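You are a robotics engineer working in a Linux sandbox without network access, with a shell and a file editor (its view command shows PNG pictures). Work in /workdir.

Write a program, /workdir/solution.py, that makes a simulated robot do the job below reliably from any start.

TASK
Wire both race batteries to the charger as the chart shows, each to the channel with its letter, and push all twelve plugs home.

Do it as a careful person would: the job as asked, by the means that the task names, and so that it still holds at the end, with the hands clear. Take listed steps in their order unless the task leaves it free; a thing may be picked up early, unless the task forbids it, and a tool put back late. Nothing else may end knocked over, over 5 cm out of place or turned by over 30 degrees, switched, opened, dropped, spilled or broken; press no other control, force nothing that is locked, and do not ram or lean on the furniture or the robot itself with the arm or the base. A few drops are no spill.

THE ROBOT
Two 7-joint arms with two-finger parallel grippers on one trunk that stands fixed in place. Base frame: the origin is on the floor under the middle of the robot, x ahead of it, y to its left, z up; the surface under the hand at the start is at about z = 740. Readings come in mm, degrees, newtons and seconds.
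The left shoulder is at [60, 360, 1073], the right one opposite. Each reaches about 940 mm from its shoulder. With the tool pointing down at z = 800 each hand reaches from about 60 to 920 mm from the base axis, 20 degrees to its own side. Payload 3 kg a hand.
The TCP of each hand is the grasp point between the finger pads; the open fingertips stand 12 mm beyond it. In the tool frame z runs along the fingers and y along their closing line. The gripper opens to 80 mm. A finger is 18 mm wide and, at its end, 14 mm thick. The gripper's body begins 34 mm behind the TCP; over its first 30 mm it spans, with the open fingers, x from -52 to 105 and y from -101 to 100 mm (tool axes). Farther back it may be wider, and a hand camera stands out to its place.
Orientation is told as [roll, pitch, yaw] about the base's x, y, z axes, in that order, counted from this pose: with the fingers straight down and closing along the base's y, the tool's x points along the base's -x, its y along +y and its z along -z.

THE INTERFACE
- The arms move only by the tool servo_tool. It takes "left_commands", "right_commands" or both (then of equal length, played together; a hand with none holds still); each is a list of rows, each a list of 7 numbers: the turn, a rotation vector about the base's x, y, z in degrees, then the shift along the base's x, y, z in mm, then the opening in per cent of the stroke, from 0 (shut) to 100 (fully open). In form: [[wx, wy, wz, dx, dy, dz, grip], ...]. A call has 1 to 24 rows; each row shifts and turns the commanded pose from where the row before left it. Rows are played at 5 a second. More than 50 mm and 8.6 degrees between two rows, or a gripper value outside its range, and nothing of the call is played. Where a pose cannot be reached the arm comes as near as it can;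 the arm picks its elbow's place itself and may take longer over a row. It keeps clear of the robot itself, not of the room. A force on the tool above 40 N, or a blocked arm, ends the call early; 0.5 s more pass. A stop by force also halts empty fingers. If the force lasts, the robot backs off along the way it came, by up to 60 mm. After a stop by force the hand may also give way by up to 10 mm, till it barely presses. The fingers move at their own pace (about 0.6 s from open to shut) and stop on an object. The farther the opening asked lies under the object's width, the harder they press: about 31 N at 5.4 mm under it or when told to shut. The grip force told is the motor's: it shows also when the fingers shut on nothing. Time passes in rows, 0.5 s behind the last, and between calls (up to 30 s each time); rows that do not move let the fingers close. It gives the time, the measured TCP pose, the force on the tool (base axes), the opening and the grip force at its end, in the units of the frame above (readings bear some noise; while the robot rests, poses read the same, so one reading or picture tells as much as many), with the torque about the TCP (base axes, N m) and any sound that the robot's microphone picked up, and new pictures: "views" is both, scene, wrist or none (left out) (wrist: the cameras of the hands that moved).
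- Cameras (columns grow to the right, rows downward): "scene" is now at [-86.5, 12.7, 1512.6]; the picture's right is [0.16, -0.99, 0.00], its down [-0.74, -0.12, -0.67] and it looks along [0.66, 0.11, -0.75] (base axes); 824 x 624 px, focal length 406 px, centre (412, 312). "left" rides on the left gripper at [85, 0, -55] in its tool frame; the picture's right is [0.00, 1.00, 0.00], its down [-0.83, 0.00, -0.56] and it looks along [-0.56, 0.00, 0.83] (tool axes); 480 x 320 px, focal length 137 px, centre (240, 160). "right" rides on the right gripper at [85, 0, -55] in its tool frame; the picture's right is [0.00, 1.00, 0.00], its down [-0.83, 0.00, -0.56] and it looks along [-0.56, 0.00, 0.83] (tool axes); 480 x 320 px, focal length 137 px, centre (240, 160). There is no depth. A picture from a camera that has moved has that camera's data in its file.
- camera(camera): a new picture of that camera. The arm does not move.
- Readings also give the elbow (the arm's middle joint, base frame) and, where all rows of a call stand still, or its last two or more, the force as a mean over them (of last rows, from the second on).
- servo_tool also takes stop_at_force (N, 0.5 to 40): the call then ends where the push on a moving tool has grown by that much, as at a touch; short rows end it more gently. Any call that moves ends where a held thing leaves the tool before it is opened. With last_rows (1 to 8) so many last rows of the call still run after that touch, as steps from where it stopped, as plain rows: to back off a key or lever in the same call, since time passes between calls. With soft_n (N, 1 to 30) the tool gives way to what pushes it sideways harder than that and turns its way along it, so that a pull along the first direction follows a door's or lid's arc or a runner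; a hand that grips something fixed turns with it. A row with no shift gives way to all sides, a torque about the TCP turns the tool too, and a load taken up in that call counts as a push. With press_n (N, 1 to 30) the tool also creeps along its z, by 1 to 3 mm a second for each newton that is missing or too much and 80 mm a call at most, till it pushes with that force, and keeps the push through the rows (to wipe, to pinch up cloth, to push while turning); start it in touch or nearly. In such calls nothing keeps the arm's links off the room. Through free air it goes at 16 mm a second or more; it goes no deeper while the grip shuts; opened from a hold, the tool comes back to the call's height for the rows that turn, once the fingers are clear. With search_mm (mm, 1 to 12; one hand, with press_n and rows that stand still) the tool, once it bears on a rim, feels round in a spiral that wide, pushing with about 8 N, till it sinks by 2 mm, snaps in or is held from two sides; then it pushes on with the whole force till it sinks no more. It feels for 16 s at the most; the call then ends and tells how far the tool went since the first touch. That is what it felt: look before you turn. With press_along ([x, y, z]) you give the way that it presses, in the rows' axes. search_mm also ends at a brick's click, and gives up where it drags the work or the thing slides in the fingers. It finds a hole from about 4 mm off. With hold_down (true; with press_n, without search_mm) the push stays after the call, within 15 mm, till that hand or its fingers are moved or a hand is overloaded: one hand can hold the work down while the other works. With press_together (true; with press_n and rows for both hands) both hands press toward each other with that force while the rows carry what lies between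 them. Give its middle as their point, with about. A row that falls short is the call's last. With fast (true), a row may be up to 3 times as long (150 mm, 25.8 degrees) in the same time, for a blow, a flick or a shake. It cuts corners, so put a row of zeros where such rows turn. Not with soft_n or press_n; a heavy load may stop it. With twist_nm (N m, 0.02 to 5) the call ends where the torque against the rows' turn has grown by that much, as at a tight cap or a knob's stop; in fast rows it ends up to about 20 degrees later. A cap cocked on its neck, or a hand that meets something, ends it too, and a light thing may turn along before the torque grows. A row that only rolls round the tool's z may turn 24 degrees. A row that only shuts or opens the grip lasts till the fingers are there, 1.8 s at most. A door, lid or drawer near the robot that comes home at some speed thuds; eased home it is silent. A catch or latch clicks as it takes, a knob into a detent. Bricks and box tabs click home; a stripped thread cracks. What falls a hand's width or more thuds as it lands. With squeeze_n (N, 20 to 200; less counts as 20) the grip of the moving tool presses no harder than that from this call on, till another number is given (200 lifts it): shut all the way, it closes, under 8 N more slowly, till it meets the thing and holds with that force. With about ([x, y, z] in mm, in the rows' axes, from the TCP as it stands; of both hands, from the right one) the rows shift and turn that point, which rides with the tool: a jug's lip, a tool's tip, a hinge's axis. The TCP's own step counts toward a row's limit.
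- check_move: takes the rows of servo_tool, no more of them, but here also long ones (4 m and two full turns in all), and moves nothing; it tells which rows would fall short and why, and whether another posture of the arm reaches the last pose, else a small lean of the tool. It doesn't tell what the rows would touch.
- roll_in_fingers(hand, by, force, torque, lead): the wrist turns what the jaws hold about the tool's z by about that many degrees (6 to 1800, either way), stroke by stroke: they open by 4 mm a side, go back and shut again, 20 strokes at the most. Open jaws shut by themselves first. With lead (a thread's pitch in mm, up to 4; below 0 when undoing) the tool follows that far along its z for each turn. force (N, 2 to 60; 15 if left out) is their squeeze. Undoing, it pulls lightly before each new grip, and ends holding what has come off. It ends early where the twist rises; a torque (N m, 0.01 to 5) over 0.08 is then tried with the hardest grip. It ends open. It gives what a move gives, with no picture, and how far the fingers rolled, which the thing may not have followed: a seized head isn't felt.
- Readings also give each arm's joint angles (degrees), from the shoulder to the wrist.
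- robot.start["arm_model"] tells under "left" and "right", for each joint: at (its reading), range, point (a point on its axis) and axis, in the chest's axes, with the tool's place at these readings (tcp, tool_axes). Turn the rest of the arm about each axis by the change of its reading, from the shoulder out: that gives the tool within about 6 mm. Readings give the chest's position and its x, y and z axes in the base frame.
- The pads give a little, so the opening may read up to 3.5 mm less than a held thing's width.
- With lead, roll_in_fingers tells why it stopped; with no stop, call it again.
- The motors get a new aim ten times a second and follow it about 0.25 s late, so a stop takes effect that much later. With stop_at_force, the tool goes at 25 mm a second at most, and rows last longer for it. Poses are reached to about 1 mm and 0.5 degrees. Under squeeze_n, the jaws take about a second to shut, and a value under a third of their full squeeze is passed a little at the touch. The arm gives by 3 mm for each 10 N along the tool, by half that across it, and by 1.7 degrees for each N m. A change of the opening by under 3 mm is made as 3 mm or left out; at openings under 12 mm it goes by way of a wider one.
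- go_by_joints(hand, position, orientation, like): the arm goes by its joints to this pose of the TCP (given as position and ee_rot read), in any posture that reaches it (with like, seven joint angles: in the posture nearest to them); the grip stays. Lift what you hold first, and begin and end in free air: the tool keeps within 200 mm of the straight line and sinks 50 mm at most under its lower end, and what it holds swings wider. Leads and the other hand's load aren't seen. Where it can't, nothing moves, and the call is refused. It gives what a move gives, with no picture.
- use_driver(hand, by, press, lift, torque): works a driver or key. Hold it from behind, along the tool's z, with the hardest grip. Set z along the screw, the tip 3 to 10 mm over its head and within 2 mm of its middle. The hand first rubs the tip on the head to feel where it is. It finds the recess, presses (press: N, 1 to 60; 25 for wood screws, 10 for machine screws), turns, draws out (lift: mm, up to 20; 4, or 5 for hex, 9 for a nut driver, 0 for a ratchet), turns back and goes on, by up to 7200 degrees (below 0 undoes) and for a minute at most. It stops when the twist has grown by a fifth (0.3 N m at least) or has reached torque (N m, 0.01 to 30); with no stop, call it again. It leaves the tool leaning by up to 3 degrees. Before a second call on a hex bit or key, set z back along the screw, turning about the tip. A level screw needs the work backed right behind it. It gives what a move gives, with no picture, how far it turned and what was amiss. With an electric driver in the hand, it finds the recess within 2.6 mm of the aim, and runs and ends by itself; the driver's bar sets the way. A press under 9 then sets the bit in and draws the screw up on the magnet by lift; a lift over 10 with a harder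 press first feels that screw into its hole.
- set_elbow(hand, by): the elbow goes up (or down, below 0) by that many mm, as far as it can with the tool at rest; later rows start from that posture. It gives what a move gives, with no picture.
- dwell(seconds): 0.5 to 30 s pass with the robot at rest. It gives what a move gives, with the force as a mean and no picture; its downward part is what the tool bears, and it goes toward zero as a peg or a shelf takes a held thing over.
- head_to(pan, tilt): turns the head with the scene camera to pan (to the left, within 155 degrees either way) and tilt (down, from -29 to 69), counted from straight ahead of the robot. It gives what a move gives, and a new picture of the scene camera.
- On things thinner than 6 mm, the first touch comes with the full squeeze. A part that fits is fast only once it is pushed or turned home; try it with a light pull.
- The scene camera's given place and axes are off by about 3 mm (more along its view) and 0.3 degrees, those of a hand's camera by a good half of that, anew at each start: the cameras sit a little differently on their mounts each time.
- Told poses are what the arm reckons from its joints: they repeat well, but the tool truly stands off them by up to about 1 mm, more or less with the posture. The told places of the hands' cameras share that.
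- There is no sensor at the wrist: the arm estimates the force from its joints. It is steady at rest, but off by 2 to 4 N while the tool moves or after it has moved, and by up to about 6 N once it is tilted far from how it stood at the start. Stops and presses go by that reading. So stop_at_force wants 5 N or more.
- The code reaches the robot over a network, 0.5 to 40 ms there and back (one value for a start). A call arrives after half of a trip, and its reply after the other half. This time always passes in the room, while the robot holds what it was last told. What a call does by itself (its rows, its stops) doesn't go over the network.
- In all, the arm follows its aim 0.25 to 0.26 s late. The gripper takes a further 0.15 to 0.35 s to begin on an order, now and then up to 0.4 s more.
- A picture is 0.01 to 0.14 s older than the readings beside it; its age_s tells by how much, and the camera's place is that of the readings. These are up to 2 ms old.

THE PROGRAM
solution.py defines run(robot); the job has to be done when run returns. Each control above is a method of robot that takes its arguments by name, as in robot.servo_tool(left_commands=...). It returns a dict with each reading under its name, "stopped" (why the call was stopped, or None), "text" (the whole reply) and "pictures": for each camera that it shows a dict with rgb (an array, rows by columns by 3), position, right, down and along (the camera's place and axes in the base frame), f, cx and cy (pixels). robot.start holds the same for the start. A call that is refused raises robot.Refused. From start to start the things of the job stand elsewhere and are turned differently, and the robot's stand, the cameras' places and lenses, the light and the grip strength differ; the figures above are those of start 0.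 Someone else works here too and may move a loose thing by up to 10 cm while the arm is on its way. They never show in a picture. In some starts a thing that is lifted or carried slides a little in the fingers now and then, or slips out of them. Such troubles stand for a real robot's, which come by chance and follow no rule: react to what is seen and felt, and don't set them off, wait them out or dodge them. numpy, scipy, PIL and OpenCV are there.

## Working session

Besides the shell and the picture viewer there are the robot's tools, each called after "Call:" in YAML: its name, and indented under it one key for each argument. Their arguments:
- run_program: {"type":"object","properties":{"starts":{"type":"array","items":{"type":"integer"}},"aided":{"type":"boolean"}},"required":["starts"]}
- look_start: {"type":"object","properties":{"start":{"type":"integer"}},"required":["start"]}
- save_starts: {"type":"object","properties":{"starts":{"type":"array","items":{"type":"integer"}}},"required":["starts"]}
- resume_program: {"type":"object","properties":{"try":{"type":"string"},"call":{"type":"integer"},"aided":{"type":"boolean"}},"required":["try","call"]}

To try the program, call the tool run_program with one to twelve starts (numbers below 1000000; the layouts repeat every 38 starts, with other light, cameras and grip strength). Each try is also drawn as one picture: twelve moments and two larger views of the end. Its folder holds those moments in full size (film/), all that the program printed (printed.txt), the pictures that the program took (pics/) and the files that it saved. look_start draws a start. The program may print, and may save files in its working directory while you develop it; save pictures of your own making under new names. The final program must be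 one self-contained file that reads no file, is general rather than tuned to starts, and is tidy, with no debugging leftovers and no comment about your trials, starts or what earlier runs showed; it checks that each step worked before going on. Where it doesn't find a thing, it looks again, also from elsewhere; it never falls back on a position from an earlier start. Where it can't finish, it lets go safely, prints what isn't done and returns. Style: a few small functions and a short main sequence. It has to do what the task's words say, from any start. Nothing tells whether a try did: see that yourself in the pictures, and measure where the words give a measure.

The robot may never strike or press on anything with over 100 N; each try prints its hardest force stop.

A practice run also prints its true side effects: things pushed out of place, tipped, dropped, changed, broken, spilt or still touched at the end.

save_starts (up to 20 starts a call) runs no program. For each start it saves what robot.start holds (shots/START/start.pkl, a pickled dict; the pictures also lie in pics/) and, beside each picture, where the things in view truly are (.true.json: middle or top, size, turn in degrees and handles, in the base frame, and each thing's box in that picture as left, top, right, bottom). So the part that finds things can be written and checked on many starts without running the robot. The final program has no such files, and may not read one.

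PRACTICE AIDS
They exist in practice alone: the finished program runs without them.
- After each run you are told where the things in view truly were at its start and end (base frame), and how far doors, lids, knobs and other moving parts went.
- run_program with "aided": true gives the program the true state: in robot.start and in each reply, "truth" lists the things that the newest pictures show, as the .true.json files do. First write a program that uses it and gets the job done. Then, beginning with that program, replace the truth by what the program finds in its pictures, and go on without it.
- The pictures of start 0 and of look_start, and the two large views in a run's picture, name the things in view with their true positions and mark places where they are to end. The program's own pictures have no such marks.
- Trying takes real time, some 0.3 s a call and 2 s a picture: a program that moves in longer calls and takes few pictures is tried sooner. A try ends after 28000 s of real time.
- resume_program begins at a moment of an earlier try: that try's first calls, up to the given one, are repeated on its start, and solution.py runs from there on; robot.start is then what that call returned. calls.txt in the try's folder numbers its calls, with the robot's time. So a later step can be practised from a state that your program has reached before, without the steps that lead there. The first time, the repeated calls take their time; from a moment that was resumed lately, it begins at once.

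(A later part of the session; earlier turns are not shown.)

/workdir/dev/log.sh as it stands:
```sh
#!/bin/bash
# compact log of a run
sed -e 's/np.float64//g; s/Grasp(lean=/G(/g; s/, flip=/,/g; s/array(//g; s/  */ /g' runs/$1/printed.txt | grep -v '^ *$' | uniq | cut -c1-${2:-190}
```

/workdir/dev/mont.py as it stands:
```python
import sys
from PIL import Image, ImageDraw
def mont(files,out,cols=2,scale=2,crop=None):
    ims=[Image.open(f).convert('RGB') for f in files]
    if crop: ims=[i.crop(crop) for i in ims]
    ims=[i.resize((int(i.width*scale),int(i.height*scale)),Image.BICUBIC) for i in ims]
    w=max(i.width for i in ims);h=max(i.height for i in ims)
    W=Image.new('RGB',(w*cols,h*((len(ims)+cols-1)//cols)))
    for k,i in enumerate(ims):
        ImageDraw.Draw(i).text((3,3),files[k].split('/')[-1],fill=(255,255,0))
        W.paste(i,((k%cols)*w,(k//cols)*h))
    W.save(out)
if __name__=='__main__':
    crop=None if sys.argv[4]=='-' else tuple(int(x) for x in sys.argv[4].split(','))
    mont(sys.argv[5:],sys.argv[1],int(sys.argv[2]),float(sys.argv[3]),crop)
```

```bash
cd /workdir; ls runs; for s in 1 2 4 5; do echo == $s; dev/log.sh 016_start$s 230; done | head -230
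```

```text
002_start1
004_start0
005_start0
006_start0
007_start0
008_start0
009_start0
009_start38
010_start0
011_start1
011_start2
011_start4
011_start5
012_start1
013_start1
014_start1
015_start1
016_start1
016_start2
016_start4
016_start5
== 1
options {'sides': 'A'}
survey 22.3 {'A': 15, 'B': 5, 'charger': 13} [ 0.8 0.5 0. -0. 0. 0.1] {'A': ([597.9, 27.2, 773.8], (0.8)), 'B': ([600.1, -136.7, 773.8], (0.7)), 'charger': ([715.4, -35.0, 780.8], (0.8))}
 see#1 31.6 r 0.88 (-113 216 5) h-90 p0 e(0 2 0) | r 0.95 (-71 215 6) h-90 p0 e(-0 1 0) | b 0.78 (83 215 5) h-89 p-0 e(-0 0 0) | b 0.76 (125 215 5) h-89 p0 e(-0 1 0) | w 0.97 (-15 218 6) h-89 p0 e(-1 1 0) | w 1.00 (27 218 6) h-89 
plan ('charger', 'A', 'white') (G(0,False), [701.5, -7.2, 788.5, 0.8, 0. ])) None
take 36.1 G(0,False) [666.7 182.5 754.6] -89 1 [1. 0.9]
 see#2 36.1 w 0.90 (-15 218 6) h-89 p1 e(-0 1 1)
 gripped 39.9 11.2 [-0.1 -0.2 0. ]
 hold 48.9 [ 756.6 -134. 821.9] [-4.6 -1.1 12.7]
 entered 50.3 depth 0.8 [-7.1 -0.5 0.1] [-4.1 2.2 2.4]
 ! left 60.9 heard None stopped stopped in row 3 (left hand): it sank and bears again, or is held from two sides; the commanded pose is now th [697.8 -7.8 788.8] [ 1. -2. 0.1]
 searched 60.9 depth 4.2 [-3.7 -0.6 0.3] [-0.8 -1.1 1.4]
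 pushed 63.0 True [-0.6 -1. 0.3] [-6.7 1.4 2. ] 11.2
 see#3 75.5 r 0.96 (-70 215 6) h-90 p0 e(1 1 0) | r 0.86 (-112 215 5) h-89 p0 e(1 1 0) | b 0.79 (125 215 5) h-88 p-0 e(0 1 0) | b 0.79 (83 215 5) h-88 p-0 e(0 0 0) | w 0.96 (2 187 6) h31 p0 e(-1 -1 -4)
plan ('A', 'A', 'white') None None
white plug of A: the plug lies where it cannot be gripped
 see#4 83.2 r 0.88 (-112 216 6) h-89 p-0 e(1 1 0) | r 0.94 (-71 216 5) h-90 p0 e(0 1 0) | b 0.77 (125 216 5) h-88 p-0 e(-0 2 0) | b 0.76 (83 215 5) h-88 p-0 e(0 0 0) | w 0.95 (2 187 5) h30 p0 e(-0 -1 -4)
plan ('A', 'A', 'white') None None
white plug of A: the plug lies where it cannot be gripped
 see#5 90.7 r 0.88 (-112 216 5) h-89 p-0 e(0 1 0) | r 0.94 (-71 216 5) h-90 p0 e(0 1 0) | b 0.77 (125 215 5) h-89 p-0 e(-0 1 0) | b 0.78 (83 215 5) h-89 p0 e(0 0 0) | w 0.95 (2 187 5) h30 p-0 e(-1 -1 -4)
plan ('A', 'A', 'white') None None
white plug of A: the plug lies where it cannot be gripped
 see#6 98.2 r 0.88 (-112 216 5) h-89 p0 e(0 1 0) | r 0.94 (-71 216 5) h-90 p0 e(0 1 0) | b 0.79 (125 215 5) h-88 p0 e(0 1 0) | b 0.78 (83 215 5) h-88 p0 e(0 0 0) | w 0.94 (2 187 6) h30 p0 e(-1 -1 -4)
plan ('A', 'A', 'white') None None
white plug of A: the plug lies where it cannot be gripped
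 see#7 112.5 r 0.89 (-112 216 6) h-89 p0 e(0 1 0) | r 0.94 (-70 216 6) h-89 p-0 e(0 1 0) | b 0.76 (83 216 5) h-89 p-0 e(-0 1 0) | b 0.73 (125 215 5) h-88 p0 e(-0 1 0) | w 0.94 (2 187 5) h30 p-0 e(-0 -1 -4)
plan ('charger', 'A', 'black') (G(0,False), [701.1, 24.8, 788.5, 0.8, 0. ])) None
take 117.2 G(0,False) [765.4 180.7 753.2] -89 0 [0.8 0.8]
 see#8 117.2 b 0.84 (84 215 4) h-89 p-0 e(0 1 -1)
 gripped 121.0 11.2 [ 0.2 -0.4 -0.5]
 ! right 130.4 heard None stopped stopped in row 3 (right hand): the force on the tool passed its limit at 40 N (the readings are from after the [ 757.5 -102.4 821.8] [0.1 0.4 2.6]
 hold 130.4 [ 757.5 -102.4 821.8] [0.1 0.4 2.6]
 entered 131.9 depth 8.9 [-5.1 -0.8 -0.8] [-6.8 1.1 1.6]
 pushed 134.1 True [-0.6 -0.7 -0.4] [-5.8 0. 0.9] 11.2
 see#9 146.5 r 0.94 (-70 215 5) h-90 p0 e(1 1 0) | r 0.87 (-112 216 5) h-90 p0 e(1 1 0) | b 0.79 (74 204 5) h14 p0 e(-1 1 0) | w 0.95 (1 174 6) h35 p0 e(0 -1 -4)
plan ('A', 'A', 'black') None None
black plug of A: the plug lies where it cannot be gripped
 see#10 158.2 r 0.95 (-70 215 5) h-90 p0 e(1 1 0) | r 0.87 (-112 216 5) h-90 p0 e(1 1 0) | b 0.80 (74 204 5) h14 p0 e(-1 1 0) | w 0.94 (1 174 6) h35 p-0 e(0 -1 -4)
plan ('A', 'A', 'black') None None
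black plug of A: the plug lies where it cannot be gripped
 see#11 170.2 r 0.94 (-71 215 5) h-90 p0 e(0 1 0) | r 0.88 (-112 215 5) h-90 p0 e(1 1 0) | b 0.81 (74 204 5) h14 p0 e(-1 1 0) | w 0.95 (1 174 6) h35 p0 e(0 -1 -4)
plan ('A', 'A', 'black') None None
black plug of A: the plug lies where it cannot be gripped
 see#12 182.5 r 0.95 (-70 215 5) h-90 p0 e(0 1 0) | r 0.88 (-112 216 5) h-90 p0 e(1 1 0) | b 0.82 (74 205 6) h14 p0 e(-1 1 0) | w 0.95 (1 174 5) h35 p-0 e(0 -1 -4)
plan ('A', 'A', 'black') None None
black plug of A: the plug lies where it cannot be gripped
 see#13 200.2 r 0.96 (-70 215 5) h-90 p0 e(1 1 0) | r 0.89 (-112 215 5) h-89 p0 e(1 1 0) | b 0.78 (74 204 5) h14 p0 e(-1 1 0) | w 0.96 (1 174 5) h35 p0 e(0 -1 -4)
plan ('charger', 'A', 'red') (G(0,False), [700.7, 56.8, 788.5, 0.8, 0. ])) None
take 205.6 G(0,False) [569.3 178.2 753.7] -89 -1 [0.9 0.9]
 see#14 205.6 r 0.95 (-113 215 5) h-89 p-1 e(0 1 -0)
 gripped 209.7 11.2 [-0.1 -0.6 0.1]
 hold 218.8 [755.2 -70.4 821.9] [-2.8 0.7 7.9]
 entered 220.3 depth 9.0 [-5. -1. 0.5] [-6.4 1.1 2.9]
 pushed 223.1 True [ 0.9 -1.1 0.3] [-6. -0.1 3.2] 11.2
 see#15 235.4 r 1.00 (-34 186 6) h18 p0 e(-1 -0 -1) | b 0.84 (74 204 5) h16 p0 e(0 0 0) | w 0.94 (1 172 6) h34 p-0 e(-0 -1 -4)
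plan ('A', 'A', 'red') (G(25,False), [597.3, 69.6, 791.5, 90.8, 65. ])) None
take 242.9 G(25,False) [648.3 150. 754.7] 18 -1 [1. 0.6]
 see#16 242.9 r 0.63 (-34 186 6) h18 p-1 e(-1 0 -0)
 gripped 247.0 11.2 [-0. 0.2 0.4]
 entered 256.2 depth 7.6 [1.1 0.3 6.4] [ 0.1 1.4 10.7]
 pushed 257.6 True [1. 0.2 2.5] [-0.4 -0.5 7.9] 11.2
home: 4 [('A', 'A', 'red'), ('charger', 'A', 'black'), ('charger', 'A', 'red'), ('charger', 'A', 'white')]
== 2
options {'sides': 'B'}
survey 22.2 {'A': 8, 'B': 14, 'charger': 13} [ 0.2 -1. 3.1 -0.1 -0. 0.1] {'A': ([594.1, 13.0, 773.1], (-0.3)), 'B': ([593.3, -151.3, 773.1], (-0.3)), 'charger': ([710.6, -51.8, 780.1], (-0.2))}
 see#1 31.5 r 1.11 (-15 -217 6) h90 p0 e(-1 -2 -0) | r 1.05 (27 -216 5) h90 p0 e(-1 -2 -0) | b 0.72 (-70 -215 5) h91 p0 e(-1 -1 -1) | b 0.63 (-112 -216 5) h91 p0 e(-1 -1 -0) | w 0.90 (84 -219 6) h89 p0 e(55 -437 -0) | w 0.80 (126 
plan ('charger', 'B', 'red') (G(0,False), [697. , -79.7, 787.8, -0.2, 0. ])) None
take 36.2 G(0,False) [ 664.3 -268.3 753.3] 90 -2 [1.1 0.9]
 see#2 36.2 r 0.89 (-14 -217 5) h90 p-2 e(-1 -2 -1)
 gripped 40.7 11.2 [-0.2 -0.3 0.6]
 hold 49.9 [750.3 48.4 822.1] [-5.1 1.5 8.9]
 entered 51.1 depth -0.3 [-14.3 0.4 0.4] [-3. -0.8 2.9]
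 ! right 54.3 heard None stopped stopped in row 3 (right hand): it sank and bears again, or is held from two sides; the commanded pose is now t [690.2 -79.5 789.7] [-0.9 0.6 -1. ]
 searched 54.3 depth 7.2 [-6.8 0.2 1.9] [-1. -0.4 -0.3]
 pushed 61.4 True [3.9 0.8 1.7] [-15.1 -0.8 7.3] 11.2
 see#3 74.3 r 0.91 (23 -193 5) h-9 p0 e(-1 0 -1) | b 0.83 (-65 -215 6) h89 p0 e(-1 -1 -0) | b 0.74 (-108 -216 6) h89 p-0 e(-1 -1 -0) | w 0.86 (131 -218 5) h88 p0 e(98 -436 -0) | w 0.86 (89 -218 5) h87 p0 e(56 -436 -0)
plan ('B', 'B', 'red') (G(40,True), [ 584.2, -124.6, 792.2, 29.7, -50. ])) None
take 80.7 G(40,True) [ 701.8 -244.4 751.5] -8 4 [0.9 1.2]
 see#4 80.7 r 1.17 (23 -193 3) h-8 p4 e(-1 1 -2)
 gripped 85.3 11.2 [ 0.3 0.3 -0.2]
 entered 98.7 depth -1.5 [ 0.4 -0.3 15.5] [0.1 0.8 1.2]
 short [ 584.6 -124.9 807.7 29.7 -50.1] [ 590.1 -127.5 807.7] 0.3 clock: 115.6 | left_position: [520.4, 430.1, 964.9] | left_ee_ro
 searched 115.6 depth -1.5 [ 5.9 -2.9 15.5] [2.3 4.8 7.7]
 pushed 119.2 False [ 5.7 -3.1 15.4] [ 0.1 1.9 26.5] 11.2
red plug of B: the plug did not click home
 see#5 136.7 r 0.76 (28 -192 5) h-37 p0 e(-1 2 -5) | b 0.82 (-65 -215 5) h90 p0 e(-1 -1 -0) | b 0.66 (-108 -216 6) h89 p0 e(-1 -1 -0) | w 0.91 (89 -217 5) h86 p0 e(55 -435 -1) | w 0.85 (131 -217 5) h87 p0 e(98 -435 -0)
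plan ('B', 'B', 'red') None None
red plug of B: the plug lies where it cannot be gripped
 see#6 148.6 r 0.77 (28 -192 5) h-37 p0 e(-1 2 -6) | b 0.81 (-65 -215 5) h89 p0 e(-1 -1 -1) | b 0.64 (-108 -216 5) h89 p-0 e(-1 -1 -1) | w 0.89 (89 -217 5) h87 p0 e(55 -435 -1) | w 0.83 (131 -217 5) h87 p0 e(98 -435 -0)
plan ('B', 'B', 'red') None None
red plug of B: the plug lies where it cannot be gripped
 see#7 161.0 r 0.76 (28 -192 5) h-37 p-0 e(-2 2 -6) | b 0.82 (-65 -215 5) h89 p-0 e(-1 -0 -0) | b 0.64 (-108 -216 5) h88 p-0 e(-1 -1 -1) | w 0.87 (89 -217 6) h86 p0 e(55 -435 -0) | w 0.83 (131 -217 6) h87 p0 e(97 -435 -0)
plan ('B', 'B', 'red') None None
red plug of B: the plug lies where it cannot be gripped
 see#8 179.4 r 0.75 (28 -192 5) h-37 p0 e(-1 1 -6) | b 0.77 (-65 -215 5) h89 p0 e(-1 -1 -1) | b 0.60 (-108 -216 5) h89 p0 e(-1 -1 -0) | w 0.84 (89 -217 5) h87 p0 e(55 -435 -0) | w 0.79 (131 -217 6) h87 p0 e(98 -436 -0)
plan ('charger', 'B', 'white') (G(0,False), [ 696.7, -143.7, 787.8, -0.2, 0. ])) None
take 184.9 G(0,False) [ 767.3 -269.4 753.6] 87 0 [0.9 0.8]
 see#9 184.9 w 0.79 (89 -217 5) h87 p0 e(55 -435 -0)
 gripped 189.5 11.2 [ 0.2 0.1 -0.1]
 ! left 199.1 heard None stopped stopped in row 3 (left hand): the force on the tool passed its limit at 40 N (the readings are from after the [750.5 -15.4 822.1] [-1.3 0.8 -0.2]
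 hold 199.1 [750.5 -15.4 822.1] [-1.3 0.8 -0.2]
 entered 200.2 depth 5.0 [-3. -0.3 0.5] [0.1 0.1 0.3]
 pushed 205.2 True [5.6 0.7 0. ] [-7. 0.6 0.6] 11.2
 see#10 218.3 r 0.68 (29 -188 5) h-45 p-0 e(-2 1 -4) | b 0.89 (-66 -215 5) h89 p0 e(-1 -1 -0) | b 0.68 (-108 -215 5) h89 p-0 e(-1 -0 -0) | w 0.92 (60 -207 6) h-12 p0 e(27 -425 -0)
plan ('B', 'B', 'white') None None
white plug of B: the plug lies where it cannot be gripped
 see#11 226.1 r 0.67 (29 -188 5) h-45 p0 e(-2 1 -4) | b 0.81 (-66 -215 5) h89 p0 e(-1 -0 -0) | b 0.62 (-108 -215 5) h89 p-0 e(-1 -0 -0) | w 0.91 (60 -207 5) h-12 p-0 e(27 -425 -0)
plan ('B', 'B', 'white') None None
white plug of B: the plug lies where it cannot be gripped
 see#12 233.6 r 0.68 (29 -188 5) h-45 p0 e(-2 1 -5) | b 0.87 (-66 -215 6) h89 p0 e(-1 -1 -0) | b 0.68 (-108 -216 5) h89 p-0 e(-1 -1 -0) | w 0.90 (60 -207 6) h-12 p-0 e(27 -425 -0)
plan ('B', 'B', 'white') None None
white plug of B: the plug lies where it cannot be gripped
 see#13 240.3 r 0.70 (29 -188 5) h-45 p0 e(-2 1 -5) | b 0.83 (-66 -215 5) h89 p0 e(-1 -0 -0) | b 0.61 (-108 -216 6) h88 p-0 e(-1 -1 -0) | w 0.91 (60 -207 5) h-12 p0 e(27 -425 -0)
plan ('B', 'B', 'white') None None
white plug of B: the plug lies where it cannot be gripped
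 see#14 253.5 r 0.67 (29 -188 5) h-45 p0 e(-2 1 -5) | b 0.81 (-66 -215 5) h89 p0 e(-1 -0 -0) | b 0.64 (-108 -216 6) h89 p-0 e(-1 -1 -0) | w 0.91 (60 -207 6) h-12 p-0 e(27 -425 -0)
plan ('charger', 'B', 'black') (G(0,False), [ 696.9, -111.7, 787.8, -0.2, 0. ])) None
take 258.9 G(0,False) [ 570.9 -267. 753.3] 88 -1 [0.6 0.9]
 see#15 258.9 b 0.87 (-108 -216 5) h88 p-1 e(-1 -1 -1)
 gripped 263.5 11.2 [-0.2 0.3 0. ]
 hold 272.5 [751.9 17.7 822.2] [-3.1 1.5 9.4]
 entered 274.0 depth 9.5 [-4.5 0.9 0.3] [-3.6 -1.1 1.4]
 pushed 279.0 True [5.3 1. 0.1] [-9. 0.4 2.2] 11.2
 see#16 291.7 r 0.67 (29 -188 5) h-46 p0 e(-1 2 -6) | b 0.96 (-35 -202 5) h-26 p-0 e(-2 0 -1) | w 0.92 (59 -207 5) h-14 p0 e(26 -425 -0)
plan ('B', 'B', 'black') (G(25,False), [ 593.1, -193.6, 790.8, -90.3, 65. ])) None
take 300.6 G(25,False) [ 643.8 -254. 753.8] -27 1 [0.9 0.5]
 see#17 300.6 b 0.49 (-35 -203 6) h-27 p1 e(-1 0 -1)
 gripped 305.1 11.2 [ 0.2 -0.3 0.2]
 entered 314.0 depth -0.9 [ 0.7 -0.2 14.9] [-0.1 0.1 2.2]
 ! right 326.7 heard None stopped stopped in row 3 (right hand): it sank and bears again, or is held from two sides; the commanded pose is now t [ 599.5 -194. 796.8] [-12.2 -0.8 -0.6]
 searched 326.7 depth 8.0 [ 6.4 -0.4 6. ] [-11.9 -3.7 -1.6]
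 pushed 330.3 True [ 6.3 -0.4 1.9] [-9.9 0.2 8.1] 11.2
home: 4 [('B', 'B', 'black'), ('charger', 'B', 'black'), ('charger', 'B', 'red'), ('charger', 'B', 'white')]
== 4
options {'sides': 'A'}
survey 22.4 {'A': 14, 'B': 5, 'charger': 13} [-0.6 1.1 1.7 0.1 0.1 -0.1] {'A': ([660.3, 93.3, 774.0], (1.1)), 'B': ([663.6, -70.5, 774.0], (1.1)), 'charger': ([778.2, 31.6, 781.0], (1.0))}
 see#1 32.1 r 0.91 (-112 216 6) h-89 p-0 e(1 1 1) | r 0.98 (-71 215 5) h-89 p-0 e(1 0 1) | b 0.87 (83 215 5) h-88 p-0 e(1 -0 1) | b 0.86 (125 215 5) h-89 p-0 e(1 -1 0) | w 0.94 (27 218 5) h-88 p0 e(0 -1 0) | w 0.95 (-15 218 5) h-8
plan ('charger', 'A', 'white') (G(0,False), [764.2, 59.4, 788.7, 1. , 0. ])) None
take 36.6 G(0,False) [728.3 248.9 753.9] -88 -2 [1. 0.9]
 see#2 36.6 w 0.90 (-15 218 5) h-88 p-2 e(0 -0 -0)
 gripped 40.5 11.0 [ 0.6 0.7 -0.6]
 hold 49.6 [820.3 -68. 821.3] [-1.7 1.9 8.8]
 entered 50.9 depth 0.4 [-7.6 0.2 0.3] [-3.4 1.6 1.5]
 ! left 61.4 heard None stopped stopped in row 3 (left hand): it sank and bears again, or is held from two sides; the commanded pose is now th [759.9 60.2 789.1] [-1.9 -2.1 -1.2]
 searched 61.4 depth 3.7 [-4.3 0.8 0.4] [-1.4 0.7 0.8]
 pushed 64.3 True [-0.2 0.8 0.2] [-6.6 1.6 3.3] 11.0
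 see#3 76.9 r 0.97 (-71 215 6) h-89 p0 e(1 -0 1) | r 0.90 (-113 216 6) h-89 p-0 e(1 0 1) | b 0.86 (83 215 5) h-89 p-0 e(0 -0 1) | b 0.86 (125 215 5) h-88 p0 e(0 -1 0) | w 0.88 (11 193 6) h8 p0 e(-0 -1 1)
plan ('A', 'A', 'white') None (G(20,False), [726.3, 253.8, 764.6, 101.1, -20. ]))
take 84.6 G(20,False) [754.7 224.3 754. ] 8 -1 [0.9 0.7]
 see#4 84.6 w 0.67 (11 193 5) h8 p-1 e(-0 -1 -0)
 gripped 89.1 11.0 [-0.5 0.6 -0.4]
 see#5 106.1 r 0.91 (-113 216 5) h-89 p0 e(1 1 1) | r 0.98 (-71 215 5) h-90 p0 e(1 -0 1) | b 0.87 (125 215 6) h-89 p-0 e(1 -0 1) | b 0.86 (83 215 5) h-88 p-0 e(1 -0 1) | w 0.98 (-19 230 5) h64 p0 e(1 -0 -2)
plan ('A', 'A', 'white') None (G(0,False), [725.6, 257.3, 762.2, 101.1, 0. ]))
take 115.4 G(0,False) [725. 260.9 755.4] 66 10 [1. 0.6]
 see#6 115.4 w 0.60 (-18 230 6) h66 p10 e(1 -0 -2)
 gripped 120.0 11.0 [0.4 0.9 0.3]
 see#7 135.3 r 0.96 (-71 216 5) h-90 p0 e(1 0 0) | r 0.89 (-113 216 5) h-89 p-0 e(1 1 0) | b 0.86 (83 215 5) h-89 p0 e(1 -0 1) | b 0.85 (125 215 5) h-89 p0 e(1 -1 0) | w 0.96 (-20 228 5) h64 p-0 e(0 -1 -2)
plan ('A', 'A', 'white') None (G(0,False), [725.6, 257.3, 762.2, 101.1, 0. ]))
take 144.8 G(0,False) [723.3 258.7 755.8] 66 10 [0.9 0.7]
 see#8 144.8 w 0.70 (-20 228 7) h66 p10 e(0 -1 -1)
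 gripped 149.1 11.0 [ 0. 0.5 -0.4]
 see#9 164.2 r 0.94 (-71 216 6) h-89 p-0 e(1 0 1) | r 0.90 (-113 216 5) h-89 p0 e(1 1 0) | b 0.86 (125 215 5) h-89 p-0 e(1 -0 0) | b 0.86 (83 215 5) h-88 p-0 e(1 -0 0) | w 0.97 (-18 231 5) h64 p0 e(1 -0 -2)
plan ('A', 'A', 'white') None (G(0,False), [725.6, 257.3, 762.2, 101.1, 0. ]))
take 173.7 G(0,False) [725.7 261.4 756.1] 65 12 [1. 0.7]
 see#10 173.7 w 0.67 (-17 231 7) h65 p12 e(1 -1 -1)
 gripped 178.3 11.0 [ 0.5 0.4 -0.2]
 see#11 200.8 r 0.98 (-71 216 6) h-90 p0 e(1 0 1) | r 0.91 (-113 215 5) h-89 p-0 e(1 0 0) | b 0.85 (125 215 5) h-89 p-0 e(1 -0 1) | b 0.86 (83 215 5) h-89 p-0 e(1 -0 0) | w 1.01 (-16 231 5) h63 p0 e(0 0 -3)
plan ('charger', 'A', 'black') (G(0,False), [763.7, 91.4, 788.7, 1. , 0. ])) None
take 205.7 G(0,False) [826.6 248.1 754.1] -89 -1 [0.8 0.9]
 see#12 205.7 b 0.92 (83 216 5) h-89 p-1 e(1 0 0)
 gripped 209.8 11.0 [0.4 0.3 0.2]
 hold 219.6 [820.9 -37. 821.2] [1.7 5.4 4.1]
 entered 221.1 depth 8.8 [-5.3 0.5 -0. ] [-7. 1.8 2. ]
 pushed 223.3 True [-0.7 0.5 0.1] [-7.4 2.3 1.2] 11.0
 see#13 235.9 r 0.97 (-71 215 6) h-89 p-0 e(1 0 1) | r 0.92 (-113 215 6) h-89 p0 e(1 0 1) | b 0.85 (83 200 5) h16 p0 e(0 -1 -0) | w 0.58 (-26 179 5) h41 p0 e(-1 -2 -4)
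plan ('A', 'A', 'black') None None
black plug of A: the plug lies where it cannot be gripped
 see#14 248.5 r 0.97 (-71 215 6) h-89 p-0 e(1 0 1) | r 0.90 (-113 215 6) h-89 p0 e(1 0 1) | b 0.82 (83 200 5) h16 p0 e(0 -1 -1) | w 0.56 (-26 179 5) h41 p0 e(-0 -2 -4)
plan ('A', 'A', 'black') None None
black plug of A: the plug lies where it cannot be gripped
 see#15 260.8 r 0.97 (-71 215 5) h-89 p0 e(1 -0 1) | r 0.91 (-113 215 6) h-89 p0 e(1 0 1) | b 0.83 (83 200 5) h16 p-0 e(0 -1 -0) | w 0.58 (-26 179 6) h41 p0 e(-0 -2 -4)
plan ('A', 'A', 'black') None None
black plug of A: the plug lies where it cannot be gripped
 see#16 272.8 r 0.91 (-113 216 5) h-89 p-0 e(1 0 1) | r 0.95 (-71 216 6) h-90 p0 e(1 0 1) | b 0.83 (83 200 5) h16 p-0 e(1 -1 -0) | w 0.58 (-26 179 6) h40 p0 e(-0 -2 -4)
plan ('A', 'A', 'black') None None
black plug of A: the plug lies where it cannot be gripped
 see#17 291.5 r 0.97 (-71 215 5) h-89 p0 e(1 0 0) | r 0.90 (-113 216 6) h-90 p0 e(1 1 1) | b 0.85 (83 200 5) h16 p0 e(1 -1 -1) | w 0.59 (-26 179 5) h40 p0 e(-0 -2 -5)
plan ('charger', 'A', 'red') (G(0,False), [763.1, 123.4, 788.7, 1. , 0. ])) None
take 296.3 G(0,False) [630.6 244.5 754.1] -89 -1 [0.9 1. ]
 see#18 296.3 r 0.98 (-113 216 5) h-89 p-1 e(1 1 0)
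 gripped 300.5 11.0 [ 0.1 -0.5 -0.1]
 hold 309.8 [819. -3.8 821.3] [1.3 1.6 6.5]
 entered 311.3 depth 9.4 [-4.6 0.8 -0. ] [-6.9 0.8 1. ]
 pushed 313.4 True [0.2 0.5 0.2] [-6.3 -0.5 1.6] 11.0
 see#19 327.1 r 1.08 (-33 198 6) h27 p0 e(0 -1 -0) | b 0.85 (83 200 5) h16 p0 e(0 -1 -0) | w 0.57 (-26 179 5) h41 p0 e(-1 -1 -4)
plan ('A', 'A', 'red') None None
red plug of A: the plug lies where it cannot be gripped
 see#20 334.1 r 1.08 (-33 198 5) h27 p0 e(0 -1 -0) | b 0.82 (83 200 5) h16 p0 e(1 -1 -1) | w 0.58 (-26 179 6) h40 p0 e(-1 -2 -4)
plan ('A', 'A', 'red') None None
red plug of A: the plug lies where it cannot be gripped
 see#21 341.8 r 1.10 (-33 198 6) h27 p0 e(0 -1 -0) | b 0.85 (83 200 5) h16 p0 e(0 -1 -0) | w 0.59 (-26 179 5) h40 p0 e(-1 -2 -4)
plan ('A', 'A', 'red') None None
red plug of A: the plug lies where it cannot be gripped
 see#22 349.4 r 1.09 (-33 198 6) h27 p0 e(0 -1 -0) | b 0.84 (83 200 5) h16 p0 e(0 -1 -1) | w 0.59 (-26 179 6) h40 p0 e(-1 -2 -4)
plan ('A', 'A', 'red') None None
red plug of A: the plug lies where it cannot be gripped
home: 3 [('charger', 'A', 'black'), ('charger', 'A', 'red'), ('charger', 'A', 'white')]
== 5
options {'sides': 'B'}
survey 22.9 {'A': 10, 'B': 13, 'charger': 13} [-1.5 -0.3 -2.9 0.3 0.2 -0. ] {'A': ([656.0, 40.2, 774.9], (0.2)), 'B': ([656.3, -123.8, 774.9], (0.1)), 'charger': ([773.0, -23.5, 781.9], (0.1))}
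 see#1 32.5 r 1.11 (26 -215 6) h90 p0 e(0 0 1) | r 1.15 (-15 -216 5) h90 p0 e(0 -0 1) | b 0.98 (-71 -215 5) h91 p0 e(1 -0 1) | b 0.82 (-113 -215 5) h91 p0 e(1 -1 1) | w 0.97 (83 -218 6) h89 p0 e(56 -435 1) | w 0.86 (125 -218 5) h9
plan ('charger', 'B', 'red') (G(0,False), [759.6, -51.6, 789.6, 0.1, 0. ])) None
take 37.1 G(0,False) [ 727.4 -239.9 755.1] 90 0 [1.1 0.9]
 see#2 37.1 r 0.95 (-15 -216 5) h90 p0 e(0 -1 1)
 gripped 41.1 11.1 [-0. 0.3 -0.4]
 hold 50.4 [813.6 76.8 822. ] [-3.3 1.9 8.5]
 entered 51.9 depth 8.6 [-5.4 -0.1 -0.3] [-5.3 -1.7 -2.9]
 pushed 54.8 True [ 0.5 -0.4 -0.6] [-5.9 -1.6 -1.5] 11.1
 see#3 68.2 r 1.21 (4 -210 6) h-21 p0 e(0 0 2) | b 0.99 (-71 -215 6) h91 p0 e(1 -1 1) | b 0.82 (-115 -215 6) h89 p-0 e(1 -1 1) | w 0.99 (19 -203 6) h140 p0 e(71 -413 0) | w 1.06 (66 -214 5) h77 p0 e(28 -433 1)
plan ('B', 'B', 'red') None None
red plug of B: the plug lies where it cannot be gripped
 see#4 74.6 r 1.20 (3 -210 6) h-22 p-0 e(0 0 1) | b 1.05 (-71 -215 6) h91 p0 e(1 -1 1) | b 0.96 (-115 -216 6) h90 p0 e(1 -2 1) | w 1.00 (19 -203 5) h140 p-0 e(71 -413 0) | w 1.07 (66 -214 6) h78 p0 e(28 -433 1)
plan ('B', 'B', 'red') None None
red plug of B: the plug lies where it cannot be gripped
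 see#5 81.0 r 1.22 (3 -210 6) h-21 p-0 e(0 0 1) | b 1.02 (-71 -215 6) h91 p0 e(1 -1 1) | b 0.87 (-115 -215 6) h90 p0 e(1 -1 1) | w 1.00 (19 -203 6) h140 p0 e(71 -413 0) | w 1.07 (66 -214 6) h78 p0 e(28 -433 1)
plan ('B', 'B', 'red') None None
red plug of B: the plug lies where it cannot be gripped
 see#6 87.6 r 1.21 (3 -210 6) h-22 p-0 e(0 0 1) | b 1.04 (-71 -215 5) h91 p0 e(1 -1 1) | b 0.90 (-115 -215 6) h89 p0 e(1 -1 1) | w 0.99 (19 -203 5) h140 p-0 e(71 -413 0) | w 1.06 (66 -214 6) h78 p-0 e(28 -433 1)
plan ('B', 'B', 'red') None None
red plug of B: the plug lies where it cannot be gripped
```

View /workdir/start0/pics/000_scene.png

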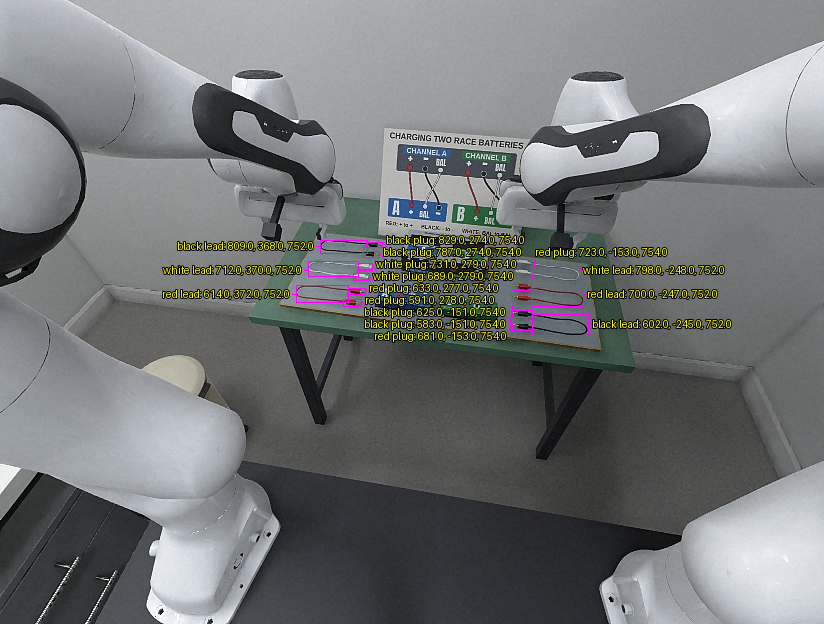

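```bash
cd /workdir; ls runs/016_start1 runs/016_start1/film | head -70; python3 dev/mont.py v/m.png 2 1 - runs/016_start1/see003.jpg runs/016_start1/see015.jpg runs/016_start2/see003.jpg runs/016_start2/see016.jpg
```

```text
runs/016_start1:
calls.txt
film
film.png
pics
printed.txt
see001.jpg
see001.pkl
see002.jpg
see002.pkl
see003.jpg
see003.pkl
see004.jpg
see004.pkl
see005.jpg
see005.pkl
see006.jpg
see006.pkl
see007.jpg
see007.pkl
see008.jpg
see008.pkl
see009.jpg
see009.pkl
see010.jpg
see010.pkl
see011.jpg
see011.pkl
see012.jpg
see012.pkl
see013.jpg
see013.pkl
see014.jpg
see014.pkl
see015.jpg
see015.pkl
see016.jpg
see016.pkl
solution.py

runs/016_start1/film:
00_0s.png
01_18s.png
02_39s.png
03_50s.png
04_75s.png
05_96s.png
06_116s.png
07_141s.png
08_180s.png
09_203s.png
10_242s.png
11_266s.png
```

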